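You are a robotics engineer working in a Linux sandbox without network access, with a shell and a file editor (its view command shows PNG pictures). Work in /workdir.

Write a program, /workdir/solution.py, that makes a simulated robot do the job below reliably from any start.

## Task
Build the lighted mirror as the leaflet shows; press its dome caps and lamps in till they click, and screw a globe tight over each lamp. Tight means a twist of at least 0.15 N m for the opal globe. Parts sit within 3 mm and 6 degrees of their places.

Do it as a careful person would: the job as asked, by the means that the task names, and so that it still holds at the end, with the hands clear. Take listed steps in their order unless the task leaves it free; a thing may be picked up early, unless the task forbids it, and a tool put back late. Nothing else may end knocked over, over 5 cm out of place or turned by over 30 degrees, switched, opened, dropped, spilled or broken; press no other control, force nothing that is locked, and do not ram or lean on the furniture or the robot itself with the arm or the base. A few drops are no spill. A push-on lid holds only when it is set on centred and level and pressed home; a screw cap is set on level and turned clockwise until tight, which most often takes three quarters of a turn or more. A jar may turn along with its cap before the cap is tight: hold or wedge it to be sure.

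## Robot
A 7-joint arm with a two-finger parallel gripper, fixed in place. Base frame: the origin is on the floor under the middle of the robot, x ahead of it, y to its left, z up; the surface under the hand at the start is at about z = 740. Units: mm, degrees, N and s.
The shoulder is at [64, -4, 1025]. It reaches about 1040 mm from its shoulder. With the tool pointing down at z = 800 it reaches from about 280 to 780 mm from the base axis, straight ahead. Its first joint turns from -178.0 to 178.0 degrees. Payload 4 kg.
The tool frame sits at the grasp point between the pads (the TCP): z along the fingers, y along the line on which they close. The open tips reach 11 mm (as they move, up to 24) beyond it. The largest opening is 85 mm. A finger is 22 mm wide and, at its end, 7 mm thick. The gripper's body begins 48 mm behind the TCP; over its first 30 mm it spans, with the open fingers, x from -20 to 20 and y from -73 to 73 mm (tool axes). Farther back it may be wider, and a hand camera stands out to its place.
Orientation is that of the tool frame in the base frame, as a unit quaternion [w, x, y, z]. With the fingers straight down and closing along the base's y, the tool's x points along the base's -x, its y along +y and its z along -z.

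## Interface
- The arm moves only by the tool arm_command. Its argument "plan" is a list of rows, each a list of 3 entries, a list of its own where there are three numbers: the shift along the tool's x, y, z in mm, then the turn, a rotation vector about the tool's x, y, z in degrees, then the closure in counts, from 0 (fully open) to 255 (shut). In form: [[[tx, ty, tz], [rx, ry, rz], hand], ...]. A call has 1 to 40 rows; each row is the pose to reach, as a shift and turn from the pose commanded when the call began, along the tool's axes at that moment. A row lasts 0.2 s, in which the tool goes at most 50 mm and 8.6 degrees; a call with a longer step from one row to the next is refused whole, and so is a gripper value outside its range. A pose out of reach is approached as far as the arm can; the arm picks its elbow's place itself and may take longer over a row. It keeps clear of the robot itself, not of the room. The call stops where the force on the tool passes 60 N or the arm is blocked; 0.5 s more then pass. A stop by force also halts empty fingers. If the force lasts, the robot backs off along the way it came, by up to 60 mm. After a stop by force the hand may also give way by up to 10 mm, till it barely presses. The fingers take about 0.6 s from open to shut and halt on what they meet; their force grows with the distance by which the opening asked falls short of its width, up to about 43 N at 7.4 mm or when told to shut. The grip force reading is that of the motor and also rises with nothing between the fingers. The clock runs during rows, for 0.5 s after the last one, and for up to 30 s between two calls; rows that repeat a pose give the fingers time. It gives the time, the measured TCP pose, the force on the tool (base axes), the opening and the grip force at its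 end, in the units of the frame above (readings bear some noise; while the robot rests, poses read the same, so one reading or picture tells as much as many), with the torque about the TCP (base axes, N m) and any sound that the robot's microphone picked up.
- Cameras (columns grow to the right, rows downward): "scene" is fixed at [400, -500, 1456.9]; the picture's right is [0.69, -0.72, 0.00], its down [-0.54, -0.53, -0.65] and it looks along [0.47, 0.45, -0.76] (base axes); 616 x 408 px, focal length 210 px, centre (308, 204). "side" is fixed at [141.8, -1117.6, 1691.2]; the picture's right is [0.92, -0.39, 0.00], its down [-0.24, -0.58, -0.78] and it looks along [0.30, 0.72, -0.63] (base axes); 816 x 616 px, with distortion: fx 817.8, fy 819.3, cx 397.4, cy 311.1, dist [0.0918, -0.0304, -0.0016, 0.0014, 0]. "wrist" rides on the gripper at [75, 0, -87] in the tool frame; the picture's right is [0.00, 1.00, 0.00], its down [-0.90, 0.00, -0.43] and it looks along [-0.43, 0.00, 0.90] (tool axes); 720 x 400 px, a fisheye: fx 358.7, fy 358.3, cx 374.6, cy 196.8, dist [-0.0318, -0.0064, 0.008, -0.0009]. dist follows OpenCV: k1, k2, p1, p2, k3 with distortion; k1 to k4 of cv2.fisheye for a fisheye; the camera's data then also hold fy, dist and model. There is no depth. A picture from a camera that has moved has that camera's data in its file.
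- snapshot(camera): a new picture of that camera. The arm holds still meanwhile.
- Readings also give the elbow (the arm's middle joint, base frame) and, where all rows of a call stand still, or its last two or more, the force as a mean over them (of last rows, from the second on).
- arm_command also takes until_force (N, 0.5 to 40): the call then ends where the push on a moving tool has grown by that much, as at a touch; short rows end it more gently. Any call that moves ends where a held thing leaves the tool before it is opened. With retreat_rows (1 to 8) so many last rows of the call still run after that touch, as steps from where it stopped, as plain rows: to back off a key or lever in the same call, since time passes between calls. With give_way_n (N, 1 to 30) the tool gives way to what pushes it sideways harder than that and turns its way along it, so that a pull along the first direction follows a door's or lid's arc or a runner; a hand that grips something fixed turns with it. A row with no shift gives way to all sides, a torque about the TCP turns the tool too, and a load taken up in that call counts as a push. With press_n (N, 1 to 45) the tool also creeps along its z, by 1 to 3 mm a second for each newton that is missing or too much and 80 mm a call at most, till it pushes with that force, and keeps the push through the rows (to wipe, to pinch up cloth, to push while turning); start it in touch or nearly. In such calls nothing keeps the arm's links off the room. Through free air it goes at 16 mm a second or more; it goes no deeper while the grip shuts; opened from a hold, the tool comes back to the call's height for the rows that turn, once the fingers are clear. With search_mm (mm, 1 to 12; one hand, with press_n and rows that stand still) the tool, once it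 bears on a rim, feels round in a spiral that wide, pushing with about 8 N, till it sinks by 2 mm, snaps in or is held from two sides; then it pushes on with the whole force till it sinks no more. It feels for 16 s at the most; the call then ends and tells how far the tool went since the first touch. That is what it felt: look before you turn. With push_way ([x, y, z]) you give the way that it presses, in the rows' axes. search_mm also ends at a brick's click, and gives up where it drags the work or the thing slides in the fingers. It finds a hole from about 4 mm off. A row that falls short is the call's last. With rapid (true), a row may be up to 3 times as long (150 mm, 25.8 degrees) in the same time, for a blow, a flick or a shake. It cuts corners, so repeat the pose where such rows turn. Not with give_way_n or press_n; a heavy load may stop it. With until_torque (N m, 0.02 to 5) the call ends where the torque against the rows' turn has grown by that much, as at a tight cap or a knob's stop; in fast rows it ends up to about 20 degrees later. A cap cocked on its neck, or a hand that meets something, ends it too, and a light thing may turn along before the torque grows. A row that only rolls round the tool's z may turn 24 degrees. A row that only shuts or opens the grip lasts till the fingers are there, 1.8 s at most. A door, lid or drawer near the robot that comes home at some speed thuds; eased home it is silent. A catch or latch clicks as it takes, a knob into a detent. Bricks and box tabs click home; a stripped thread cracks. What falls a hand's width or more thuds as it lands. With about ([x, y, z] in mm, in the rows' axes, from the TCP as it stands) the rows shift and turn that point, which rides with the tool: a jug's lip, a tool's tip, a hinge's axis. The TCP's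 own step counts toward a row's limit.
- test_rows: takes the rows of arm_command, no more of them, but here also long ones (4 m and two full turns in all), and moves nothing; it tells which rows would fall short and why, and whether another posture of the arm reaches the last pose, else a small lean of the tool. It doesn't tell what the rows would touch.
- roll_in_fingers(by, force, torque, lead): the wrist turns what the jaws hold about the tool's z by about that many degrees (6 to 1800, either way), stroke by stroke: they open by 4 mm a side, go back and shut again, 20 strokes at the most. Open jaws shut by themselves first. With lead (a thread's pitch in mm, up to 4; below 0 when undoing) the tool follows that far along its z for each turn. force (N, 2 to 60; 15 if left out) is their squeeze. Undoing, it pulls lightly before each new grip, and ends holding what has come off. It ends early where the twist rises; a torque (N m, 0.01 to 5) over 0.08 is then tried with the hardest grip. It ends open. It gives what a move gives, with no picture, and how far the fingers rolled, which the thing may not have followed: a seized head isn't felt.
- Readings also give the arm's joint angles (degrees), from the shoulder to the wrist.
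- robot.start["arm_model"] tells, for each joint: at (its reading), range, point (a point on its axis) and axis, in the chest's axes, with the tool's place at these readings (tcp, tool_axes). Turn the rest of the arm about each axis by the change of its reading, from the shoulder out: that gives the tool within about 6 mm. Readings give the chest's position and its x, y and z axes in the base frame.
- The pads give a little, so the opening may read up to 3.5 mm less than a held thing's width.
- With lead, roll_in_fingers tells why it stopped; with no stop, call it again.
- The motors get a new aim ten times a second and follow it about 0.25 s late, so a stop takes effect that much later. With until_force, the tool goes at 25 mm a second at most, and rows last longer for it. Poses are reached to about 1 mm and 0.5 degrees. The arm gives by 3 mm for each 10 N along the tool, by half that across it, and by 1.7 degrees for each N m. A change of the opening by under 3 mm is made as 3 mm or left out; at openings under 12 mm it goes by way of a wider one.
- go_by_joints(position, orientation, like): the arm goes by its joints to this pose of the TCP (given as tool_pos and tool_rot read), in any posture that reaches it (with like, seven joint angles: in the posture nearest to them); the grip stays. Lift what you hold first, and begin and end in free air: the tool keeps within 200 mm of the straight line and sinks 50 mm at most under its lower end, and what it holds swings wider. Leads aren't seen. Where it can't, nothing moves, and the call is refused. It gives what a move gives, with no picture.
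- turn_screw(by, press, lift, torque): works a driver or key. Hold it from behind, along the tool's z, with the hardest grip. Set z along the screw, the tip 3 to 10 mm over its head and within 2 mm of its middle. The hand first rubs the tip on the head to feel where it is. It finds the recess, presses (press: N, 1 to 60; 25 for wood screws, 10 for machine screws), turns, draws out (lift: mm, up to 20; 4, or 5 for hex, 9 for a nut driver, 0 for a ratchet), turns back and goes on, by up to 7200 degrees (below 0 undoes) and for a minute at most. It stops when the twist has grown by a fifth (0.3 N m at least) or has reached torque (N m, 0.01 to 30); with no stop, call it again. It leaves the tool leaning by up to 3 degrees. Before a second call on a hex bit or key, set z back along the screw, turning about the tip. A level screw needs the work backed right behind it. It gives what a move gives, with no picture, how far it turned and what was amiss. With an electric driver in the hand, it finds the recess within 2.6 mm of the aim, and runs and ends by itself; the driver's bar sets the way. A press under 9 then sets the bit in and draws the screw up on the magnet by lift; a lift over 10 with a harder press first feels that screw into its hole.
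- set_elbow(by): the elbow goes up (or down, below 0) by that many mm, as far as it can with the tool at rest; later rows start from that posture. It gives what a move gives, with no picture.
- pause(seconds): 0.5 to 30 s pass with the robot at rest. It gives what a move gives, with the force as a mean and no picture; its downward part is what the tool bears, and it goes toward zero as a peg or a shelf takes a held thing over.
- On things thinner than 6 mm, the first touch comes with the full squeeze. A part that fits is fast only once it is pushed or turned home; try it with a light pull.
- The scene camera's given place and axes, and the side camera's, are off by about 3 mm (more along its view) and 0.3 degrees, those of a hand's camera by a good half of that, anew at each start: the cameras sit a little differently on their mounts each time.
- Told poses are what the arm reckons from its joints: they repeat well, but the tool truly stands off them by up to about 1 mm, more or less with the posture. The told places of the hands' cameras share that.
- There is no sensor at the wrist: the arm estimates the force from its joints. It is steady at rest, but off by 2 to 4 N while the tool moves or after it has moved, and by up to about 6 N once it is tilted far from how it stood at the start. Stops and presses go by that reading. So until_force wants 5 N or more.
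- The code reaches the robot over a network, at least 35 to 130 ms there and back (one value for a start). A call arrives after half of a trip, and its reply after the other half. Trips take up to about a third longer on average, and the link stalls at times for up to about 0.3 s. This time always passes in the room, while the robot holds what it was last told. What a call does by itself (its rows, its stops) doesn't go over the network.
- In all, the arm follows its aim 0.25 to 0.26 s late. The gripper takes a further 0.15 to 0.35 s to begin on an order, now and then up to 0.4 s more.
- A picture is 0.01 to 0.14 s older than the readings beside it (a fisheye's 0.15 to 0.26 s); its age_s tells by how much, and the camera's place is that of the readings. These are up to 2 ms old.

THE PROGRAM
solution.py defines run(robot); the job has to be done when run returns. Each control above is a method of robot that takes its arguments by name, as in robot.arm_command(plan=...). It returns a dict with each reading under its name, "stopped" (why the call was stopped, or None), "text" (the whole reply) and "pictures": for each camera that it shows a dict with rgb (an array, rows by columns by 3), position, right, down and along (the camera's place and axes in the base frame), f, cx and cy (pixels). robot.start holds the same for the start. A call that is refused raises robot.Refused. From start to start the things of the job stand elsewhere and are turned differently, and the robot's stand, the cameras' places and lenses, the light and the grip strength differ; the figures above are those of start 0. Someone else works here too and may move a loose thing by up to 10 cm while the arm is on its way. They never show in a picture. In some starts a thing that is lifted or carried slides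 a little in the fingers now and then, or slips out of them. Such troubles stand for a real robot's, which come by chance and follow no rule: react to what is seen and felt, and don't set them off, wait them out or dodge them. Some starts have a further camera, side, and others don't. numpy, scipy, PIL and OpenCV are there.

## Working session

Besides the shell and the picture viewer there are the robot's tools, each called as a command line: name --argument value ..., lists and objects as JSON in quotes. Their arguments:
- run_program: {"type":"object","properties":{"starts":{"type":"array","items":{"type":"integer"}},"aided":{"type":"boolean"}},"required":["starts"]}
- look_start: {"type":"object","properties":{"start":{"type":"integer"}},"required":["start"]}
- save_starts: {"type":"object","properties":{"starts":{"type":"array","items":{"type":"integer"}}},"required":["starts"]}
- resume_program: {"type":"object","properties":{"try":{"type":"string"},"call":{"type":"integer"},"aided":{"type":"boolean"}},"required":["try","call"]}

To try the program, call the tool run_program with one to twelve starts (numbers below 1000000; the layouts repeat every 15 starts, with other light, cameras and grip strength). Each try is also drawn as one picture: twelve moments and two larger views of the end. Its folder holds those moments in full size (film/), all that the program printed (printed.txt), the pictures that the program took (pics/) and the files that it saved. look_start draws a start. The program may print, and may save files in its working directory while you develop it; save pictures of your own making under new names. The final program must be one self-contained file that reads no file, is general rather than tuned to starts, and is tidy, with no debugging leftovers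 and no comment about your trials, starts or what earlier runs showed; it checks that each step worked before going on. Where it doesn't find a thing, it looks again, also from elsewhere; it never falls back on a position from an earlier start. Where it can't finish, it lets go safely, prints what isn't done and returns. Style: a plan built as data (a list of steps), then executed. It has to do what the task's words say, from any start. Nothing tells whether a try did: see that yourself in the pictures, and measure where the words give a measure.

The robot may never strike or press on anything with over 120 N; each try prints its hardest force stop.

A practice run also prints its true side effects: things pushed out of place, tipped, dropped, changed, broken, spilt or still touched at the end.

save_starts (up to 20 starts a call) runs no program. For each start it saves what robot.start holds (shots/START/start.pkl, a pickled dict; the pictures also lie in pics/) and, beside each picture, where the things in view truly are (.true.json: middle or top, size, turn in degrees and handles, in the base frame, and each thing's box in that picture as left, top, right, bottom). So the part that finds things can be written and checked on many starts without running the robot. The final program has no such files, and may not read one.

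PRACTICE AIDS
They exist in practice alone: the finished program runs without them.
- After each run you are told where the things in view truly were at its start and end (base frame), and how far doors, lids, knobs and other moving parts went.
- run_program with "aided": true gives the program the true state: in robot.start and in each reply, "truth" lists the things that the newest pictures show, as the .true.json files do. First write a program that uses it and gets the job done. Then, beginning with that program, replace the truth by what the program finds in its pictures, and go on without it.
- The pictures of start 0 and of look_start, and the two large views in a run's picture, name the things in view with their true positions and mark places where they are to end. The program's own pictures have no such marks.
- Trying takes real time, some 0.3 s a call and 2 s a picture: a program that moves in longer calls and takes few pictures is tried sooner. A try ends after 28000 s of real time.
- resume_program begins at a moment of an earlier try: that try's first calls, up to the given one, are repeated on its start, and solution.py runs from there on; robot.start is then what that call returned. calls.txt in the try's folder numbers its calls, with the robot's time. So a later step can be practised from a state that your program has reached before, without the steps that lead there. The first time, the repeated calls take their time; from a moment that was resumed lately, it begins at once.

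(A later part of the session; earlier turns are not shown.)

```bash
cd /workdir && cat src/00_head.py src/05_sizes.py src/30_things.py src/50_arm.py
```

```text
"""Builds the lighted mirror: pane, dome caps, capsule lamps, opal globes.

Lengths are in mm, angles in degrees, and a pose is a 4 x 4 matrix in the base frame.
"""
import copy
import itertools
import math
from dataclasses import dataclass
from functools import cached_property, lru_cache

import cv2
import numpy as np
from scipy import ndimage
from scipy.optimize import least_squares
from scipy.spatial.transform import Rotation


class Trouble(Exception):
    """A step did not work."""
# ---------------------------------------------------------------- sizes

UPPER_ARM, FOREARM, WRIST_TO_TCP = 420.8, 314.3, 309.5
FULL_SPAN = 735.0                       # from the shoulder to the wrist of the stretched arm
PAD_HALF, PAD_LENGTH = 11.0, 37.5
LENS_RADIUS, PALM_ROW = 1.0, 0.47       # where the fisheye's picture ends, in focal lengths from its centre
PITCHES = np.arange(-45, 61, 7.5)       # at which the hand can work close to the table

# The frame's axes: x away from the switch, z up from the table.
TABLE_GUESS = 740.0
FRAME_HALF, FRAME_TOP, PANEL_HALF = (120, 150), 22.0, (90.1, 70.1)
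PINS = [(80, 60), (80, -60), (-80, 60), (-80, -60)]
SOCKETS = [(82, -114), (82, 114), (0, -114), (0, 114), (-82, -114), (-82, 114)]
PIN_TOP = SOCKET_TOP = 34.0
SEAT_HEIGHT = 26.0                      # of the foot of a cap, lamp or globe that is home
PANE_HALF, PANE_THICK = (95, 75), 4.0
BOSS_AT, BOSS_RADIUS, BOSS_TOP = -41.0, 24.8, 22.0
BOARD_HALF, BOARD_TOP = (114, 114), 8.0
RIB_AT, RIB_HALF, RIB_TOP = 54.0, (5, 66), 16.0     # the pane lies on two ribs of its board
RACK_HALF, RACK_TOP, RACK_TO_TRAY = (9.2, 102.3), 20.0, 81.0
PEGS = [(x, y) for x in (4, 78) for y in (-74, 0, 74)]
LEAFLET_HALF, LEAFLET_FOOT, LEAFLET_LENGTH, LEAFLET_LEAN = 210.0, 192.0, 303.0, 28.0
THREAD_PITCH, THREAD_ANGLE = 2.0, 1090.0

# Tints: how much more red and blue than the wood a thing holds.
WHITE, PINK, GOLD, YELLOW = (-0.09, 0.22), (0.07, 0.29), (0.15, -0.4), (0.10, -0.47)
CLOTH_RED = -0.27                       # only the blue cloth holds less red than this
# ---------------------------------------------------------------- the things of the job

FRAME_BODY = Edged(np.vstack([slab(np.subtract(FRAME_HALF, inset), z) for inset, z in
                              ((4, 0), (1.2, 1.2), (0, 4), (0, 18), (1.2, 20.8), (4, FRAME_TOP))]), BLUE, 1)
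FRAME_PANEL = Edged(slab(PANEL_HALF, FRAME_TOP), BLUE, -1)
FRAME_RINGS = [Edged(turned_shape((16.1, FRAME_TOP), (16.1, 24.2), (8, SOCKET_TOP), count=48) + (*at, 0), BLUE, -1,
                     straight=False) for at in SOCKETS]
PANE_GLASS = Edged(slab(PANE_HALF, 0, PANE_THICK), RED, 0)
PANE_BOSS = turned_shape((BOSS_RADIUS, 0), (BOSS_RADIUS, BOSS_TOP)) + (BOSS_AT, 0, 0)
BOSS_RIM = Edged(turned_shape((BOSS_RADIUS, BOSS_TOP), count=48) + (BOSS_AT, 0, 0), GREEN, 0, straight=False)
PANE_POINTS = dotted([PANE_GLASS.points], 8)
BOARD_EDGE = Edged(slab(BOARD_HALF, BOARD_TOP), RED, 1)
RACK_BODY = Edged(slab(RACK_HALF, BOARD_TOP, RACK_TOP), BLUE, 1)
LEAFLET_SHEET = Edged(apply(rot_y(LEAFLET_LEAN), box((0,), (-LEAFLET_HALF, LEAFLET_HALF), (0, LEAFLET_LENGTH))), BLUE, 1)


@dataclass(eq=False)
class Kind:
    """A kind of small part. Its axes: z from the middle of its foot toward its top."""
    name: str
    look: Painted
    middle: float       # height of its middle over the foot
    radius: float       # of a ball round the middle that holds it
    core: np.ndarray    # points inside it ...
    girth: float        # ... and how far from them nothing else can be
    contacts: np.ndarray  # where pads can bear on it from the side
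    rests: tuple        # tilts at which it lies still, the handiest first
    pitches: tuple      # range of the hand's pitch in which it can be put in
    spins: int          # in how many ways round it goes in
    entry: float        # how far above its seat it first meets the pin or socket
    bare: float         # how much of it, from the foot up, the fingers must leave free
    hover: float        # how far above its seat it is clear to move sideways
    give: tuple         # how far gripping may move it, along and about its axes (y is the line of closing)

    @cached_property
    def points(self):
        return np.vstack(self.look.pieces)

    def lying(self, centre, heading, tilt):
        """The pose with the middle at centre and the top leaning away from heading."""
        return flat_pose(*centre, heading) @ rot_y(-tilt) @ shift(0, 0, -self.middle)


def on_axis(low, high):
    return np.array([(0, 0, z) for z in np.linspace(low, high, 17)])


CAP = Kind("dome cap",
           Painted([turned_shape((7.9, 0), (7.9, 5), (7.5, 9), (6, 11.5), (3.5, 13.2), (1, 14))], GOLD, shiny=True),
           middle=7.0, radius=11.0, core=on_axis(7, 7), girth=4.5,
           contacts=on_axis(1, 9), rests=(0, 90, 180), pitches=(-16, 16), spins=24,
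           entry=8.0, bare=2.2, hover=22.0, give=())
LAMP = Kind("capsule lamp",
            Painted([turned_shape((7.12, 10), (7.12, 29.6), (5, 31.7)), box((-6.05, 6.05), (-2.7, 2.7), (0, 10))], WHITE,
                    [(apply(rot_z(a), box((7.12,), (-1.63, 1.63), (z - 1.86, z + 1.86))), rot_z(a)[:3, 0])
                     for a in range(0, 360, 60) for z in (14.6, 20.1, 25.6)]),
            middle=17.0, radius=18.0, core=on_axis(8, 25), girth=4.0,
            contacts=on_axis(12, 29), rests=(90,), pitches=(-46, -15), spins=2,
            entry=8.0, bare=9.0, hover=24.0, give=(0, 0, 3, 0, 0, 30))
GLOBE = Kind("opal globe",
             Painted([turned_shape(*[(21.5 * math.sin(a), 24.5 + 21.5 * math.cos(a))
                                     for a in np.radians(np.arange(0, 141, 10))], count=36),
                      turned_shape((12.5, 0), (12.5, 9))], WHITE),
             middle=24.5, radius=27.5, core=on_axis(24.5, 24.5), girth=14.0, contacts=on_axis(18.5, 30.5),
             rests=(0, 67, 105, 150), pitches=(-3, 3), spins=24, entry=7.0, bare=9.0, hover=46.0, give=())


@dataclass(eq=False)
class Part:
    kind: Kind
    pose: np.ndarray
    likeness: float = 1.0

    @property
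    def centre(self):
        return apply(self.pose, (0, 0, self.kind.middle))

    @property
    def points(self):
        return apply(self.pose, self.kind.points)

    @property
    def bulk(self):
        """Flat-topped bodies that cover it. Low parts count as higher, so that no finger is planned onto one."""
        if self.kind is not GLOBE:
            return [self.points + 6 * UP]
        return [np.vstack([self.points[:, :2].T, np.full(len(self.points), self.centre[2] + 10)]).T] + [
            turned_shape(ring) + self.centre for ring in ((19.5, 16), (15, 22))]

    @property
    def tilt(self):
        return angle_between(self.pose[:3, 2], UP)

    def axes(self, side=None):
        """Axes at the middle with z along the part, and y toward side or else level."""
        z = self.pose[:3, 2]
        if side is None:
            side = np.cross(UP, z) if abs(z[2]) < 0.99 else self.pose[:3, 1]
        x = np.cross(side, z) / norm(np.cross(side, z))
        axes = shift(*self.centre)
        axes[:3, :3] = np.column_stack([x, np.cross(z, x), z])
        return axes

    def overlaps(self, other):
        cores = [apply(part.pose, part.kind.core) for part in (self, other)]
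        return np.linalg.norm(cores[0][:, None] - cores[1], axis=-1).min() < self.kind.girth + other.kind.girth


def hole_evidence(views, part):
    """Over 0 where the dark hole shows at the foot of a cap or globe, below 0 where it should and doesn't."""
    rings = ((1.0, 0), (5.3, 0)) if part.kind is CAP else ((3.0, 0), (15.0, 30))
    evidence = 0
    for view in views:
        if angle_between(view.eye - part.pose[:3, 3], -part.pose[:3, 2]) < 60:
            hole, body = (view.at(view.rgb[..., RED], apply(part.pose, turned_shape(ring))) for ring in rings)
            evidence += 1 if np.median(hole) < 0.65 * np.percentile(body, 35) else -1
    return np.sign(evidence)


def refine(view, part, axes, slack):
    """Fits a part whose pose is nearly known; slack is along and about the given axes."""
    kind = part.kind
    patch = Patch(view, kind.look, part.centre, kind.radius + 10)
    rolls = (0, -20, 20, -40, 40) if slack[5] > 20 else (0,)
    pose = min((fit_drawing([patch], part.pose @ rot_z(roll), axes, slack, (4, 3, 2, 1.2, 0.8)) for roll in rolls),
               key=lambda pose: misfit([patch], pose, 0.7) + 0.002 * norm(turn_of(inverse(pose) @ part.pose)))
    patch.behind = patch.surroundings(pose)
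    pose = fit_drawing([patch], pose, axes, np.minimum(slack, (1, 1, 1, 2, 2, 5)), (1.2, 0.8))
    return Part(kind, pose, patch.likeness(pose))


def outline_misfit(patches, part):
    """The misfit of a part's outline alone: in each picture it may shift and change its size."""
    total = 0
    for patch in patches:
        axes = shift(*part.centre) @ swing(UP, patch.view.eye - part.centre)
        total += misfit([patch], fit_drawing([patch], part.pose, axes, (3, 3, 40, 0, 0, 0), (1.2, 0.8)), 0.7)
    return total


def measure(kind, views, centre):
    """Finds how a part lies near centre by trying the ways in which it can."""
    patches = [Patch(view, kind.look, centre, kind.radius + 12) for view in views]

    def best(poses, count, blur):
        return sorted(poses, key=lambda pose: misfit(patches, pose, blur))[:count]

    def fitted(pose, blurs):
        lies = pose[2, 2] < 0.9 and (kind is GLOBE or pose[2, 2] > -0.9)
        slack = 4, 6, 6, 20 * lies, {CAP: 0, LAMP: 6, GLOBE: 20}[kind] * lies, 30 * (kind is LAMP)
        return fit_drawing(patches, pose, Part(kind, pose).axes(), slack, blurs)

    def cost(pose):
        part, lies = Part(kind, pose), pose[2, 2] < 0.9
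        bias = 1 if kind is LAMP else 0.3 ** hole_evidence(views, part)
        if kind is CAP:
            return outline_misfit(patches, part) * bias * 1.6 ** lies
        unsteady = kind is GLOBE and 10 < part.tilt < 57
        return misfit(patches, pose, 0.7) * bias * 1.1 ** lies * 3 ** unsteady

    poses = []
    for tilt in kind.rests:
        if poses:
            centre = Part(kind, poses[0]).centre
        slides = (-8, 0, 8) if kind is LAMP else (0,)
        guesses = [kind.lying(centre, heading, tilt) @ shift(0, 0, slide)
                   for heading in (range(0, 360, 20) if tilt % 180 else [0]) for slide in slides]
        if poses and kind is CAP:
            poses += sorted(guesses, key=cost)[:2]
        else:
            poses += [fitted(pose, (4, 4, 3, 2, 1.5)) for pose in best(guesses, 3, 1.5 if poses else 4)]
    if kind is LAMP:
        poses = best([pose @ flip @ rot_z(roll) for pose in poses for roll in range(0, 180, 15)
                      for flip in (np.eye(4), shift(0, 0, 41) @ rot_x(180))], 4, 1.5)
    pose = min((fitted(pose, (2, 1.2, 0.7, 0.7)) for pose in poses), key=cost)
    return Part(kind, pose, float(np.mean([patch.likeness(pose) for patch in patches])))
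# ---------------------------------------------------------------- the arm

def closure_for(width):
    return int(round(np.clip((85.0 - width) * 3.0, 0, 255)))


class Arm:
    """Moves the tool to poses in the base frame. Rows count from the commanded pose, so that is tracked."""

    def __init__(self, robot):
        self.robot = robot
        self.state = robot.start
        self.aim = self.pose
        self.aim_samples = 1
        self.clicks = 0
        self.closure = closure_for(self.width)
        self.camera = Camera(robot.start["pictures"]["wrist"], self.pose)
        self.shoulder = np.add(robot.start["chest position"], robot.start["arm_model"]["point"][0]) * [1, 1, 0]
        self.shoulder[2] = robot.start["chest position"][2]

    @property
    def pose(self):
        w, x, y, z = self.state["tool_rot"]
        pose = shift(*self.state["tool_pos"])
        pose[:3, :3] = Rotation.from_quat([x, y, z, w]).as_matrix()
        return pose

    @property
    def width(self):
        return self.state["width"]

    @property
    def stopped(self):
        return self.state["stopped"] or ""

    @property
    def joints(self):
        return self.state["joint angles"]

    def look(self):
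        picture = self.robot.snapshot(camera="wrist")["pictures"]["wrist"]
        return View(self.camera, picture["rgb"], self.pose, self.width)

    def aimed(self, point, distance, heading, pitch):
        """The pose at which the camera looks straight at a point."""
        turn = hand_turn(heading, pitch)
        return shift(*(point - apply(turn @ self.camera.mount, (0, 0, distance)))) @ turn

    # -- reach

    def wrist_of(self, pose):
        return pose[..., :3, 3] - WRIST_TO_TCP * pose[..., :3, 2] - self.shoulder

    def strain(self, poses):
        """How near poses come to the arm's limits: 0 is easy, over 1 is out of reach."""
        wrist = self.wrist_of(poses)
        span = np.linalg.norm(wrist, axis=-1, keepdims=True)
        along = wrist / span
        across = UP - along * along[..., 2:]
        across /= np.linalg.norm(across, axis=-1, keepdims=True)
        foot = np.clip((UPPER_ARM ** 2 - FOREARM ** 2 + span ** 2) / (2 * span), -UPPER_ARM, UPPER_ARM)
        forearm = wrist - along * foot - across * np.sqrt(UPPER_ARM ** 2 - foot ** 2)
        forearm /= np.linalg.norm(forearm, axis=-1, keepdims=True)
        x, y, z = (poses[..., :3, i] for i in range(3))
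        bend = np.degrees(np.arccos(np.clip((forearm * z).sum(-1), -1, 1)))
        sideways = np.cross(across, along)
        hinge = np.cross(forearm, z) + 0.3 * sideways
        roll = np.degrees(np.arctan2((hinge * x).sum(-1), -(hinge * y).sum(-1)))
        twist = np.degrees(np.arccos(np.clip((hinge * sideways).sum(-1) / np.linalg.norm(hinge, axis=-1), -1, 1)))
        heading = np.degrees(np.arctan2(x[..., 1] + y[..., 0], x[..., 0] - y[..., 1])
                             - np.arctan2(wrist[..., 1], wrist[..., 0]))
        span = span[..., 0]
        return np.maximum.reduce([(span - 620) / (FULL_SPAN - 620), (400 - span) / 90, (bend - 80) / 25,
                                  (30 - bend) / 40, (np.abs(roll) - 105) / 45, (np.abs(wrap(heading)) - 120) / 45,
                                  (twist - 70) / 40, np.zeros_like(span)])

    @property
    def awkward(self):
        """Whether the arm has drifted far from its plain posture."""
        return self.state["elbow"][2] < self.shoulder[2] + 60 or (self.joints[5] < -20 and abs(self.joints[4]) > 90)

    def reaches(self, *goals):
        """Whether the arm can go straight through these poses in its present posture."""
        poses = [self.aim]
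        for goal in goals:
            poses += self.path(poses[-1], goal, 90.0, 16.0)
        picks = np.unique(np.linspace(1, len(poses) - 1, 40).round().astype(int))
        plan, turn = [], np.zeros(3)
        for step in (inverse(self.aim) @ poses[i] for i in picks):
            short = turn_of(step)
            turn = min(short, short * (1 - 360 / max(norm(short), 1)), key=lambda option: norm(option - turn))
            plan.append([step[:3, 3].tolist(), turn.tolist(), self.closure])
        return "would fall short" not in self.robot.test_rows(plan=plan)["text"]

    def eased(self, pose, span=FULL_SPAN):
        """The pose, leant about the TCP as little as brings the wrist within span of the shoulder."""
        for _ in range(3):
            wrist = self.wrist_of(pose)
            axis = np.cross(pose[:3, 2], wrist) / norm(wrist)
            if norm(wrist) > span and norm(axis) > 0.3:
                lean = math.degrees((norm(wrist) - span) / WRIST_TO_TCP) / norm(axis) ** 2
                pose = turned_at(pose, rot(axis * lean), pose[:3, 3])
        return pose

    def path(self, start, goal, step=45.0, turn=8.0):
        """Poses from start to goal; the hand turns the way round that its last joint allows."""
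        (lean0, heading0), (lean1, heading1) = lean_and_heading(start), lean_and_heading(goal)
        side0, side1 = bearing(self.wrist_of(start)), bearing(self.wrist_of(goal))
        roll0 = wrap(heading0 - side0)
        if abs(roll0) > 150 and abs(self.joints[6]) > 100:
            roll0 = self.joints[6] + wrap(roll0 - self.joints[6])
        spin = wrap(heading1 - heading0)
        if abs(spin) > 10:
            spin = wrap(heading1 - side1) + side1 - roll0 - side0
        way = goal[:3, 3] - start[:3, 3]
        count = max(1, math.ceil(norm(way) / step), math.ceil(math.hypot(norm(lean1 - lean0), spin) / turn))
        while True:
            poses = [self.eased(shift(*(start[:3, 3] + way * t)) @ rot(lean0 + (lean1 - lean0) * t)
                                @ hand_turn(heading0 + spin * t)) for t in np.arange(count + 1) / count]
            if max(norm(turn_of(a.T @ b)) for a, b in zip(poses, poses[1:])) <= turn + 0.01:
                return poses[1:]
            count += 1

    # -- moves

    def rows(self, rows, **options):
        """One call of arm_command; rows are (shift, turn) pairs."""
        plan = [[[float(v) for v in way], [float(v) for v in turn], self.closure] for way, turn in rows]
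        self.state = self.robot.arm_command(plan=plan, **options)
        self.clicks += any(line.startswith("heard") and ("snap" in line or "click" in line)
                           for line in self.state["text"].splitlines())
        way, turn = rows[-1]
        if "on the row's line" in self.state["text"] and norm(way) > 1 and norm(turn) < 2:
            share = np.dot(way, (inverse(self.aim) @ self.pose)[:3, 3]) / np.dot(way, way)
            self.aim, self.aim_samples = self.aim @ nudge(share * np.concatenate(rows[-1])), min(self.aim_samples, 2)
        elif self.stopped or "press_n" in options:
            self.aim, self.aim_samples = self.pose, 0
        else:
            self.aim = self.aim @ nudge(np.concatenate(rows[-1]))

    def _learn_aim(self):
        """In free air the tool stands at the commanded pose but for friction, which averages out."""
        miss = inverse(self.aim) @ self.pose
        if norm(miss[:3, 3]) > 2.5 or norm(turn_of(miss)) > 1.5:
            self.aim_samples = 0
        self.aim_samples += 1
        self.aim = self.aim @ nudge(np.concatenate([miss[:3, 3], turn_of(miss)]) * max(1 / self.aim_samples, 0.2))

    def follow(self, poses, rest=2, **options):
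        """Goes through poses in as few calls as will do; returns False where a call was stopped."""
        poses = list(poses) + [poses[-1]] * rest
        while poses:
            rows, base = [], inverse(self.aim)
            for pose in poses[:40]:
                local = base @ pose
                way, turn = local[:3, 3], turn_of(local)
                last_way, last_turn = rows[-1] if rows else (np.zeros(3), np.zeros(3))
                if rows and (norm(turn - last_turn) > 8.5 or norm(way - last_way) > 49.5):
                    break
                rows.append((way, turn))
            self.rows(rows, **options)
            if self.stopped:
                return False
            poses = poses[len(rows):]
        return True

    def move(self, *goals, step=40.0):
        """Straight moves through free air, easing round the corners."""
        for corners in (goals, goals[-1:]):
            poses = [self.aim]
            for corner in corners:
                poses += self.path(poses[-1], corner, step, 7.5)
                poses.append(poses[-1])
            if not self.follow(poses[1:], rest=1):
                raise Trouble(f"the arm {self.stopped}")
            miss = inverse(self.aim) @ self.pose
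            self._learn_aim()
            if norm(miss[:3, 3]) < 8 and norm(turn_of(miss)) < 4:
                return
        raise Trouble("the arm fell short of a pose")

    def rise(self, by, step=15.0):
        self.move(raised(self.aim, by), step=step)

    def lower(self, goal, beyond, force=7.0, gently=7.0):
        """Sinks to goal, or up to so far beyond, until it touches. Gives the height over goal at which it ended."""
        near = raised(goal, min(gently, self.aim[2, 3] - goal[2, 3]))
        poses = self.path(self.aim, near, 5.0) + self.path(near, raised(goal, -beyond), 1.3)
        if not self.follow(poses, rest=1, until_force=force) and "as was asked" not in self.stopped:
            raise Trouble(f"the arm {self.stopped}")
        return self.pose[2, 3] - goal[2, 3]

    def press(self, force):
        """Pushes straight down, from a touch, until the push has grown by force."""
        self.lower(self.aim, 0.8 * force + 6, force)

    def search(self, force, width):
        """Feels for a hole under what the hand holds."""
        self.stay(10, press_n=force, search_mm=width, push_way=(-self.aim[2, :3]).tolist())

    def roll(self, angle):
        """Turns the hand about its own axis."""
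        turns = np.linspace(0, angle, math.ceil(abs(angle) / 20) + 1)[1:]
        self.rows([(np.zeros(3), turn * UP) for turn in [*turns, angle]])
        if self.stopped:
            raise Trouble(f"the arm {self.stopped}")

    def lift_elbow(self):
        """Takes the elbow back up where it has drifted to a side."""
        if abs(self.joints[2]) > 30:
            self.state = self.robot.set_elbow(by=300)

    def unscrew(self, angle):
        """Turns what the fingers stand round anticlockwise until it comes off its thread."""
        self.state = self.robot.roll_in_fingers(by=-angle, lead=-THREAD_PITCH, force=30)
        self.aim, self.aim_samples = self.pose, 0

    def go_by_joints(self, goal):
        """Goes to a pose in the plain posture, elbow up."""
        side = bearing(self.wrist_of(goal))
        x, y, z, w = Rotation.from_matrix(goal[:3, :3]).as_quat()
        like = [side, 20.0, 0.0, 90.0, 0.0, 60.0, wrap(lean_and_heading(goal)[1] - side)]
        self.state = self.robot.go_by_joints(position=goal[:3, 3].tolist(), orientation=[w, x, y, z], like=like)
        self.aim, self.aim_samples = (self.pose, 0) if self.stopped else (goal, 2)

    def stay(self, rows=1, **options):
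        self.rows([(np.zeros(3), np.zeros(3))] * rows, **options)

    def open(self, width):
        self.closure = closure_for(width)
        self.stay()

    def grip(self, width):
        """Grips a thing of this width with full force, and yet stops short of anything much thinner."""
        self.open(width - 11 if width > 20 else 0)
```

```bash
cd /workdir && cat src/55_planner.py src/25_fitting.py
```

```text
# ---------------------------------------------------------------- choosing grasps, places and ways

STAGING_COST = 3.0      # of putting a part down to take it anew
GAPS = ((18, 0.0), (10, 0.2), (5, 0.6))     # how much wider than a part the fingers may open, and the cost of each
RAKE_LENGTH = 25.0
CORE = box((-3, 0, 3), (-3, 0, 3), (-3, 0, 3))


@dataclass
class Hold:
    """A thing in the hand: its pose in the tool's axes, its points there, and its width between the pads."""
    kind: Kind
    pose: np.ndarray
    width: float

    @property
    def points(self):
        return apply(self.pose, PANE_POINTS if self.kind is None else self.kind.points[::3])

    @property
    def square(self):
        """Whether the pads bear on its sides, so that pitching the hand tilts it."""
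        return abs(self.pose[1, 2]) < 0.15

    @property
    def pitch(self):
        """The hand's pitch at which it stands upright."""
        return math.degrees(math.atan2(self.pose[0, 2], -self.pose[2, 2]))

    @property
    def ready(self):
        return self.square and self.kind.pitches[0] <= self.pitch <= self.kind.pitches[1]

    def best_rest(self, pitch_now):
        """The number of the handiest rest in which it can be put down, and the hand's pitch for that."""
        if self.square:
            for number, tilt in enumerate(self.kind.rests):
                pitch = min(wrap(self.pitch + tilt), wrap(self.pitch - tilt), key=lambda p: abs(p - 8))
                if PITCHES[0] - 3 <= pitch <= PITCHES[-1] + 3:
                    return number, pitch
        return len(self.kind.rests) - 1, pitch_now

    def drop(self, pitch):
        """How far it hangs over the table when the finger tips touch."""
        turn, tips = hand_turn(0, pitch), box((-PAD_HALF, PAD_HALF), (0,), (tip_of(self.width),))
        return max(0.0, apply(turn, self.points)[:, 2].min() - apply(turn, tips)[:, 2].min())


@dataclass
class Choice:
    """A pose for the tool, with what goes with it."""
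    cost: float
    tool: np.ndarray = None
    opening: float = None
    hold: Hold = None
    place: tuple = None     # a pin or socket, and the way round to put a part in there
    way: np.ndarray = None  # along which to drag a part


NO_CHOICE = Choice(math.inf)


class Planner:
    def __init__(self, arm, table):
        self.arm, self.table = arm, table
        self.random = np.random.default_rng(0)
        self.whim = 0.0     # grows after a failure, so that the next choice is another

    def effort(self, poses):
        """The cost of poses for the arm."""
        strain = self.arm.strain(poses)
        return np.where(strain > 1.02, np.inf, 1.5 * strain ** 3) + self.whim * self.random.random(np.shape(strain))

    def viewpoints(self, centre, relief):
        """Two poses from which the camera sees a point closely, from different sides."""
        side = bearing(centre - self.arm.shoulder)
        options = list(itertools.product((190, 260), (0, -40, 40, -80, 80), (0, 15, 30, 45, 60), (0, -45, 45, -90, 90)))
        poses = np.array([self.arm.aimed(centre, distance, side + turn, pitch) @ shift(-25, across, 0)
                          for distance, turn, pitch, across in options])
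        eyes = (poses @ self.arm.camera.mount)[:, :3, 3]
        costs = self.effort(poses) + [abs(angle_between(eye - centre, UP) - 30) / 25 + distance / 90 + abs(turn) / 200
                                      + 5 * (not relief.shows(eye, centre))
                                      for eye, (distance, turn, _, _) in zip(eyes, options)]
        costs[relief.hand_lack(poses, 85, 12) > -15] = np.inf
        first = costs.argmin()
        costs += [abs(angle_between(eye - centre, eyes[first] - centre) - 55) / 20
                  + norm(turn_of(pose.T @ poses[first])) / 100 for eye, pose in zip(eyes, poses)]
        if np.isinf(costs.min()):
            raise Trouble("no way to look at a part")
        return poses[first], poses[costs.argmin()]

    # -- grasps

    def grasp(self, part, relief, to_use=True, limit=math.inf):
        """The best way to take a part: to put it in, or else to put it down so that it then can be."""
        kind, heading = part.kind, bearing(part.pose[:3, 2])
        if kind is GLOBE or not 10 < part.tilt < 170:
            turns = range(0, 360, 15)
        else:
            turns = [0, 180] + [side + skew for side in (90, -90) for skew in (0, -10, 10, -20, 20)]
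        hands = [hand_turn(heading + turn, pitch) for turn in turns for pitch in PITCHES]
        best = self.best_grasp(part, hands, relief, to_use, limit)
        if kind is GLOBE and math.isinf(best.cost):
            leaning = [hand @ rot_x(lean) for hand in hands for lean in (-24, -12, 12, 24)]
            best = self.best_grasp(part, leaning, relief, to_use, limit)
        return best

    def best_grasp(self, part, hands, relief, to_use, limit):
        """The best grasp with the hand turned in one of these ways."""
        kind, options = part.kind, []
        efforts = self.effort(np.array([shift(*part.centre + 8 * UP - 15 * turn[:3, 2]) @ turn for turn in hands]))
        for turn, cost in zip(hands, efforts):
            hold = Hold(kind, turn.T @ part.pose, np.ptp(part.points @ turn[:3, 1]))
            if not hold.square:
                cost += 1.5 + math.degrees(math.asin(min(abs(hold.pose[1, 2]), 1))) / (90 if kind is GLOBE else 10)
            if hold.ready and to_use:
                cost += abs(hold.pitch + 30 * (kind is LAMP)) / (150 if kind is LAMP else 30)
            else:
                cost += STAGING_COST * (1 + hold.best_rest(pitch_of(turn))[0]) + abs(pitch_of(turn)) / 200
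            options.append((cost, turn, hold))
        best = Choice(limit)
        for cost, turn, hold in sorted(options, key=lambda option: option[0]):
            if cost >= best.cost:
                break
            if kind is GLOBE:
                choice = self.fit_round(part, turn, hold.width, relief)
            else:
                choice = self.fit_fingers(part, turn, hold, relief, hold.ready and to_use)
            choice.cost += cost
            if choice.cost < best.cost and hold.ready and to_use:
                choice.cost += min(self.seating(choice.hold, relief).cost, STAGING_COST + 1)
            best = min(best, choice, key=lambda c: c.cost)
        return best

    @staticmethod
    def fit_round(part, turn, width, relief):
        """Tries the fingers round a globe, from deep and wide to shallow and narrow."""
        across = (part.points - part.centre) @ turn[:3, 1]
        places = [(x, depth) for depth in (13, 10, 7) for x in (0, -4, 4)]
        poses = np.array([shift(*part.centre) @ turn @ shift(x, across.min() + width / 2, depth - tip_of(width))
                          for x, depth in places])
        costs = np.array([(13 - depth) / 8 + abs(x) / 12 for x, depth in places])
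        costs[relief.lack(poses, hand_points(round(width))[0], 0) > -0.8] = np.inf
        best = Choice(math.inf)
        for gap, penalty in GAPS:
            if penalty + costs.min() >= best.cost:
                break
            tight, wide = (relief.hand_lack(poses, width + gap, margin) > -1.3 for margin in (2, 6))
            total = np.where(tight, np.inf, costs + penalty + wide)
            if total.min() < best.cost:
                tool = poses[total.argmin()]
                best = Choice(total.min(), tool, width + gap, Hold(GLOBE, inverse(tool) @ part.pose, width))
        return best

    @staticmethod
    def fit_fingers(part, turn, hold, relief, ready):
        """Tries the fingers at some places along a cap or lamp, each as low as the things round it allow."""
        kind, width, pitch = part.kind, hold.width, pitch_of(turn)
        side, tip = turn[:3, 1], tip_of(width)
        ahead, sin, cos = np.cross(UP, side), math.sin(math.radians(pitch)), math.cos(math.radians(pitch))
        contacts = apply(part.pose, kind.contacts) if hold.square else part.centre + CORE
        middle, spread = contacts.mean(0), part.points @ side
        middle = middle + side * ((spread.min() + spread.max()) / 2 - middle @ side)
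        poses = np.array([shift(*(middle + ahead * (11 * sin + offset) - 13 * cos * UP - tip * turn[:3, 2])) @ turn
                          for offset in np.arange(-12, 12.1, 1.5)])

        def grip_at(lifts):
            local = (contacts - (poses[:, :3, 3] + lifts[:, None] * UP)[:, None]) @ turn[:3, :3]
            depth = np.minimum(PAD_HALF - np.abs(local[..., 0]), tip - local[..., 2])
            return np.clip(depth, 0, 1).mean(1), np.clip(depth / 4, 0, 1).mean(1)

        axis, corners = part.pose[:3, 2], apply(turn, box((-PAD_HALF, PAD_HALF), (0,), (tip,)))
        bare = (corners @ axis).min() + (poses[:, :3, 3] - part.pose[:3, 3]) @ axis
        lowest = np.maximum(relief.lack(poses, hand_points(round(width))[0], 0) + 0.8, 0)
        if ready and part.tilt < 10:
            lowest = np.maximum(lowest, kind.bare + 0.1 - bare)
        least = 0.4 if hold.square else 0.6
        best = Choice(math.inf)
        for gap, penalty in GAPS:
            if penalty >= best.cost or grip_at(lowest)[0].max() < least:
                break
            lifts, safe_lifts = (np.maximum(relief.hand_lack(poses, width + gap, margin) + 1.3, lowest)
                                 for margin in (2, 6))
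            share, firm = grip_at(lifts)
            costs = np.where(share < least, np.inf, penalty + 1.5 * (1 - firm) + 2 * (share - grip_at(safe_lifts)[0]))
            costs[ready & (bare + lifts * axis[2] < kind.bare)] = np.inf
            for i in np.argsort(costs):
                if costs[i] >= best.cost:
                    break
                tool = raised(poses[i], lifts[i])
                held = Hold(kind, inverse(tool) @ part.pose, width)
                cost = costs[i] + (0 if ready else (held.drop(held.best_rest(pitch)[1]) / 4) ** 2)
                if cost < best.cost:
                    best = Choice(cost, tool, width + gap, held)
        return best

    def seating(self, hold, relief):
        """The best free pin or socket for a held part, and the way round to put it in."""
        kind = hold.kind
        places = [at for at in (PINS if kind is CAP else SOCKETS) if (kind, at) not in self.table.seated]
        if kind is GLOBE:
            places = [at for at in places if (LAMP, at) in self.table.seated]
        if not places:
            return NO_CHOICE
        options = list(itertools.product(places, 90 + np.arange(kind.spins) * 360 / kind.spins))
        to_tool = inverse(hold.pose)
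        poses = np.array([self.table.frame @ flat_pose(*at, SEAT_HEIGHT, spin) @ to_tool for at, spin in options])
        costs = self.effort(poses) + [0.25 * places.index(at) for at, _ in options]
        if kind is GLOBE:       # the wrist is to start wound back, so that its first stroke is long
            costs += [abs(wrap(bearing(pose[:3, 0]) - bearing(self.arm.wrist_of(pose)) - 110)) / 15 for pose in poses]
            costs -= min(costs.min(), 2)
        best = NO_CHOICE
        for i in np.argsort(costs):
            if costs[i] >= best.cost:
                break
            tight, wide = (relief.hand_lack(poses[i:i + 1], hold.width + 9, margin)[0] for margin in (0, 4))
            cost = costs[i] + 0.8 * (wide > 0.5)
            if tight < (0.5 if kind is CAP else -1.5) and cost < best.cost:
                best = Choice(cost, poses[i], place=options[i])
        return best

    def resting_place(self, hold, to_use, away_from):
        """Where to put a held part down, so that it can be taken again in a better way."""
        table, chart, kind = self.table, self.table.chart, hold.kind
        relief = table.relief()
        spots = chart.ground[10::20, 10::20].reshape(-1, 3)
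        spots = spots[chart.at(table.inland, spots)]
        lowest = chart.at(cv2.erode(relief.heights, disc(22)), spots)
        flat = (relief.at(spots, 44) < lowest + 1) & (lowest < chart.level + 1)
        spots = np.column_stack([spots[:, :2], lowest])[flat]
        costs = (np.abs(np.linalg.norm((spots - self.arm.shoulder)[:, :2], axis=1) - 480) / 150
                 + np.linalg.norm(spots - away_from, axis=1) / 1500
                 + np.linalg.norm(spots - table.frame[:3, 3], axis=1) / 300 + (relief.at(spots, 90) - spots[:, 2]) / 60
                 + 3 * (np.linalg.norm(spots - away_from, axis=1) < 100) * (not to_use)
                 + self.whim * self.random.random(len(spots)))
        pitch = hold.best_rest(pitch_of(self.arm.aim))[1]
        best = NO_CHOICE
        for count, i in enumerate(np.argsort(costs)[:60]):
            if count >= 4 and best.cost < costs[i] + 12:
                break
            for heading in range(0, 360, 30):
                turn = hand_turn(heading, pitch)
                points = apply(turn, hold.points)
                tool = shift(*(spots[i] - [*points[:, :2].mean(0), points[:, 2].min()])) @ turn
                lying, tool = Part(kind, tool @ hold.pose), raised(tool, hold.drop(pitch))
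                cost = costs[i] + self.effort(tool)
                if cost < best.cost and relief.hand_lack(tool[None], hold.width + 14, 8)[0] < 1.5:
                    cost += self.grasp(lying, relief, limit=min(best.cost - cost, 12)).cost if to_use else 0
                    best = min(best, Choice(cost, tool, hold=Hold(kind, inverse(tool) @ lying.pose, hold.width)),
                               key=lambda c: c.cost)
        if best is NO_CHOICE:
            raise Trouble("no free place on the table")
        return best

    def raking(self, part):
        """Where the shut finger tips can bear on a part's top, and where they drag it so that it can be gripped."""
        relief, top = self.table.relief(part), part.points[:, 2].max()
        turns = [hand_turn(heading, pitch) for heading in range(0, 360, 15) for pitch in range(0, 61, 15)]
        tips = box((-PAD_HALF + 3, PAD_HALF - 3), (0,), (tip_of(0),))
        touches = [apply(turn, tips[:1] if turn[2, 0] else tips).mean(0) for turn in turns]
        poses = np.array([shift(*part.centre[:2], top) @ shift(*-touch) @ turn for touch, turn in zip(touches, turns)])
        costs = self.effort(poses) + poses[:, 2, 0] + np.where(relief.hand_lack(poses, 0, 1) > 0.5, np.inf, 0)
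        best = NO_CHOICE
        for angle in range(0, 360, 30):
            way = apply(rot_z(angle), (RAKE_LENGTH, 0, 0))
            moved = Part(part.kind, shift(*way) @ part.pose)
            fall = moved.points[:, 2].min() - relief.at(moved.points).max()
            if fall < -2 or not self.table.chart.at(self.table.inland, moved.centre):
                continue
            total = costs + np.where(relief.hand_lack(shift(*way) @ poses, 0, 3) > 0.5, np.inf, 0)
            moved.pose = raised(moved.pose, -fall)
            cost = total.min() + (relief.at(moved.points, 14).mean() - moved.points[:, 2].min()) / 3
            if cost < best.cost:
                cost += self.grasp(moved, relief, to_use=False, limit=10).cost
                best = min(best, Choice(cost, poses[total.argmin()], way=way), key=lambda c: c.cost)
        if best is NO_CHOICE:
            raise Trouble(f"no room for the fingers round the {part.kind.name}")
        return best

    # -- ways

    def route(self, goal, hold):
        """Corners of a way to goal: up, across at a height that clears everything, and down."""
        arm, relief, start = self.arm, self.table.relief(), self.arm.aim
        middle = (start[:3, 3] + goal[:3, 3]) / 2
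        hub = apply(self.table.frame, (-90, apply(inverse(self.table.frame), middle)[1], 130))
        vias = [[shift(*point) @ hand_turn(bearing(point - arm.shoulder) + turn, pitch)]
                for point in (middle, hub) for turn, pitch in ((0, 10), (-70, 0), (70, 0))]
        width, found = max(arm.width, 85 - arm.closure / 3), []
        for via in [[]] + vias:
            stops = [start] + via + [goal]
            poses = np.array([start] + [p for a, b in zip(stops, stops[1:]) for p in arm.path(a, b, 14.0)])
            lack = relief.hand_lack(poses, width, 8)
            if hold is not None:
                lack = np.maximum(lack, relief.lack(poses, hold.points, 8))
            if lack.max() > -12:
                level = (poses[:, 2, 3] + lack).max() + 18
                poses[:, 2, 3] = np.maximum(poses[:, 2, 3], level)
                stops = [start] + [raised(stop, max(level - stop[2, 3], 0)) for stop in stops] + [goal]
            strain = arm.strain(np.array([arm.eased(pose, FULL_SPAN - 10) for pose in poses[::2]]))
            length = sum(norm(a[:3, 3] - b[:3, 3]) for a, b in zip(stops, stops[1:]))
            excess = max(strain.max() - max(strain[0], strain[-1], 0.95), 0)
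            found.append((length + 60 * len(via) + 1500 * excess, stops))
            if not via and excess == 0 and length < norm(start[:3, 3] - goal[:3, 3]) + 160:
                break
        stops = min(found, key=lambda option: option[0])[1]
        corners = [b for a, b in zip(stops, stops[1:-1]) if not np.allclose(a, b) and not np.allclose(b, goal)]
        return [arm.eased(corner, FULL_SPAN - 10) for corner in corners] + [goal]
# ---------------------------------------------------------------- fitting shapes to pictures

RED, GREEN, BLUE = 0, 1, 2


@dataclass
class Edged:
    """A convex piece whose outline shows as a step in one colour: inside brighter (1), darker (-1) or either (0)."""
    points: np.ndarray
    channel: int
    sign: int
    straight: bool = True
    of_hand: bool = False


def outline(view, points, straight):
    """Points on the outline of a convex body under the camera, and its outward direction in the picture."""
    rays = points - view.eye
    corners = points[cv2.convexHull((rays[:, :2] / -rays[:, 2:]).astype(np.float32), returnPoints=False)[:, 0]]
    sides = np.roll(corners, -1, 0) - corners
    lengths = np.linalg.norm(sides, axis=1)
    spacing = norm(rays.mean(0)) / 150
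    counts = np.maximum(1, np.round(lengths / spacing).astype(int)) if straight else (lengths < 5).astype(int)
    side = np.repeat(np.arange(len(corners)), counts)
    share = np.concatenate([(np.arange(n) + 0.5) / max(n, 1) for n in counts])
    marks = corners[side] + sides[side] * share[:, None]
    along = view.project(marks + 0.01 * sides[side]) - view.project(marks)
    return marks, along[:, ::-1] * [-1, 1] / (np.linalg.norm(along, axis=1, keepdims=True) + 1e-12)


def find_edges(view, piece, pose, reach):
    """Looks across the outline for its step. Gives the marks that found one, where, their normals, and how many looked."""
    marks, normals = outline(view, apply(pose, piece.points), piece.straight)
    offsets = np.arange(-reach - 2, reach + 2.1, 0.5)
    pixels = view.project(marks)[:, None] + offsets[:, None] * normals[:, None]
    seen = (sample(view.clear, pixels).min(1) > 0) | piece.of_hand
    profile = sample(view.rgb[..., piece.channel].astype(np.float32), pixels)
    step = -ndimage.gaussian_filter1d(profile, 1.6, order=1) / (np.median(profile, 1, keepdims=True) + 20)
    step = step * piece.sign if piece.sign else np.abs(step)
    best = (step * (1 - 0.4 * (offsets / offsets[-1]) ** 2))[:, 2:-2].argmax(1) + 2
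    before, peak, after = (step[np.arange(len(marks)), best + i] for i in (-1, 0, 1))
    good = seen & (peak > 0.018) & (peak >= before) & (peak >= after)
    offset = offsets[best] + 0.25 * (after - before) / np.maximum(2 * peak - before - after, 1e-9)
    found = view.project(marks) + offset[:, None] * normals
    return apply(inverse(pose), marks[good]), found[good], normals[good], int(seen.sum())


def fit_edges(views, pieces, guess, slack, reaches=(6, 3, 2)):
    """The pose that lays the pieces' outlines on the pictures, and the share of outline that then fits.

    slack tells how far the thing may be from the guess, along and about its own axes.
    """
    six = np.zeros(6)
    for reach in reaches:
        edges = []
        for view in views:
            marks, found, normals, looked = zip(*(find_edges(view, p, guess @ nudge(six), reach) for p in pieces))
            edges.append((view, np.concatenate(marks), np.concatenate(found), np.concatenate(normals), sum(looked)))

        def misses(values):
            pose = guess @ nudge(values)
            return np.concatenate([((view.project(apply(pose, marks)) - found) * normals).sum(1)
                                   for view, marks, found, normals, _ in edges])

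        def costs(values):
            miss = misses(values)
            return np.concatenate([miss / np.sqrt(1 + (3 * miss / reach) ** 2), values / slack])

        six = least_squares(costs, six, x_scale=slack, max_nfev=12).x
    return guess @ nudge(six), np.sum(np.abs(misses(six)) < 1) / max(sum(e[4] for e in edges), 60)


def calibrate(views):
    """Corrects the camera's place on the hand from where the pads appear; in the mean picture only they stand out."""
    first = views[0]
    view = View(first.camera, np.mean([v.rgb for v in views], 0).astype(np.uint8), first.tool, first.width)
    pieces = [Edged(pad, RED, -1, of_hand=True) for pad in pads(view.width)]
    guesses = [view.tool @ shift(x, y, z) for x in (-2, 2) for y in (-3, 0, 3) for z in (-5, 0, 5)]
    pose, fit = max((fit_edges([view], pieces, guess, np.array([3, 3, 3, 0.02, 0.02, 0.02]), (10, 6, 3, 2))
                     for guess in guesses), key=lambda result: result[1])
    if fit < 0.4:
        raise Trouble("the camera does not show the fingers")
    view.camera.mount = shift(*(inverse(pose) @ view.tool)[:3, 3]) @ view.camera.mount


@dataclass
class Painted:
    """A small thing as it looks: convex pieces in one tint, with flat marks (corners, normal) in yellow."""
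    pieces: list
    tint: tuple
    marks: list = ()
    shiny: bool = False


class Patch:
    """The piece of a picture round a point, to be compared with drawings of a small thing."""

    FINE = 4

    def __init__(self, view, shape, point, radius):
        self.view, self.shape = view, shape
        half = math.ceil(radius * view.camera.focal[0] / norm(point - view.eye))
        self.size = 2 * half
        self.corner = np.round(view.project(point)) - half
        pixels = np.dstack(np.meshgrid(np.arange(self.size), np.arange(self.size))) + self.corner
        self.clear = sample(view.clear, pixels)[..., None].astype(np.float32)
        self.tint = sample(view.tint, pixels)
        if shape.shiny:
            blue = sample(view.colour[..., 1], pixels) / view.camera.wood[1] - 1
            self.tint = self.metal(blue, sample(view.rgb[..., GREEN], pixels) > 235)[..., None] * np.float32(shape.tint)
        # What is unlike the wood may be another thing, so leaving it uncovered costs only so much.
        strength = np.linalg.norm(self.tint, axis=-1, keepdims=True)
        self.behind = self.tint * np.maximum(1 - 0.15 / (strength + 1e-6), 0)

    def metal(self, blue, glare):
        """How much of each pixel is yellow metal: less blue than the ground, or a gleam within that."""
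        rim = np.hypot(*(np.mgrid[:self.size, :self.size] - self.size / 2)) > 0.35 * self.size
        metal = np.clip((np.clip(np.percentile(blue[rim], 30), -0.08, 0.2) - blue - 0.12) / 0.18, 0, 1)
        metal[glare & (blue < 0.25)] = 1
        solid = cv2.morphologyEx((metal > 0.5).astype(np.uint8), cv2.MORPH_OPEN, np.ones((2, 2), np.uint8))
        solid = ndimage.binary_fill_holes(cv2.morphologyEx(solid, cv2.MORPH_CLOSE, disc(max(1, self.size // 14))))
        metal = np.maximum(metal, cv2.erode(solid.astype(np.uint8), disc(1)))
        return cv2.GaussianBlur(metal.astype(np.float32), (0, 0), 0.6)

    def draw(self, pose):
        """How much of each pixel the thing covers, and how much its marks do."""
        def fill(points, value):
            pixels = ((self.view.project(apply(image, points)) - self.corner + 0.5) * self.FINE - 0.5) * 16
            cv2.fillConvexPoly(canvas, cv2.convexHull(np.round(pixels).astype(np.int32)), value, shift=4)

        canvas = np.zeros((self.size * self.FINE, self.size * self.FINE, 2), np.uint8)
        images = [pose]
        if self.view.mirror is not None and self.shape.shiny:
            images.insert(0, shift(0, 0, 2 * self.view.mirror) @ np.diag([1, 1, -1, 1]) @ pose)
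        for image in images:
            eye = apply(inverse(image), self.view.eye)
            for piece in self.shape.pieces:
                fill(piece, (255, 0))
            for corners, normal in () if self.view.plain else self.shape.marks:
                if np.dot(eye - corners[0], normal) > 0:
                    fill(corners, (255, 255))
        cover = cv2.resize(canvas, (self.size, self.size), interpolation=cv2.INTER_AREA).astype(np.float32) / 255
        cover = cv2.GaussianBlur(cover, (0, 0), 0.9)
        return cover[..., :1], cover[..., 1:]

    def surroundings(self, pose):
        """The tint behind the thing, carried in from just outside its outline."""
        hidden = ndimage.binary_dilation(self.draw(pose)[0][..., 0] > 0.3, iterations=4) | (self.clear[..., 0] == 0)
        nearest = ndimage.distance_transform_edt(hidden, return_distances=False, return_indices=True)
        return self.tint[nearest[0], nearest[1]]

    def misses(self, pose, blur):
        cover, marks = self.draw(pose)
        drawn = (1 - cover) * self.behind + (cover - marks) * np.float32(self.shape.tint) + marks * np.float32(YELLOW)
        return cv2.GaussianBlur((drawn - self.tint) * self.clear, (0, 0), blur).ravel()

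    def likeness(self, pose):
        """The share of the drawing that the picture bears out, less the share of its border that looks the same.

        Where the thing and its marks blend to the wood's colour, nothing is borne out or belied.
        """
        cover, marks = self.draw(pose)
        limit, clear = 0.07 + 0.25 * abs(self.shape.tint[1]), self.clear[..., 0] > 0
        blend = cv2.GaussianBlur((1 - marks) * np.float32(self.shape.tint) + marks * np.float32(YELLOW), (0, 0), 0.7)
        telling = (cover[..., 0] > 0.8) & (np.linalg.norm(blend, axis=-1) > limit)
        inside, touched = telling & clear, cover[..., 0] > 0.02
        border = clear & ~touched & ndimage.binary_dilation(touched, iterations=3)
        fits = np.linalg.norm(self.misses(pose, 0.7).reshape(self.size, self.size, 2), axis=-1) < limit
        same = np.linalg.norm(self.tint - self.shape.tint, axis=-1) < limit
        area = max(inside.sum(), 0.35 * telling.sum(), 30)
        return (fits & inside).sum() / area - 0.6 * (same & border).sum() / max(border.sum(), 1)


def misfit(patches, pose, blur):
    return sum(float(np.sum(patch.misses(pose, blur) ** 2)) for patch in patches)


def fit_drawing(patches, guess, axes, slack, blurs):
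    """The pose at which the drawings match the patches best; one step is taken at each blur.

    slack tells how far the thing may be from the guess, along and about the given axes.
    """
    six, slack, inner = np.zeros(6), np.asarray(slack, float), inverse(axes) @ guess
    free = np.flatnonzero(slack)
    for blur in blurs:
        def misses(values):
            return np.concatenate([patch.misses(axes @ nudge(values) @ inner, blur) for patch in patches])

        steps = np.array([0.3, 0.3, 0.3, 1.5, 1.5, 2.5]) * max(1, blur / 1.5)
        slopes = np.column_stack([(misses(six + step) - misses(six - step)) / (2 * step.sum())
                                  for step in np.diag(steps)[free]])
        pull = 0.3 / slack[free] ** 2
        six[free] -= np.linalg.solve(slopes.T @ slopes + np.diag(pull), slopes.T @ misses(six) + pull * six[free])
    return axes @ nudge(six) @ inner
```

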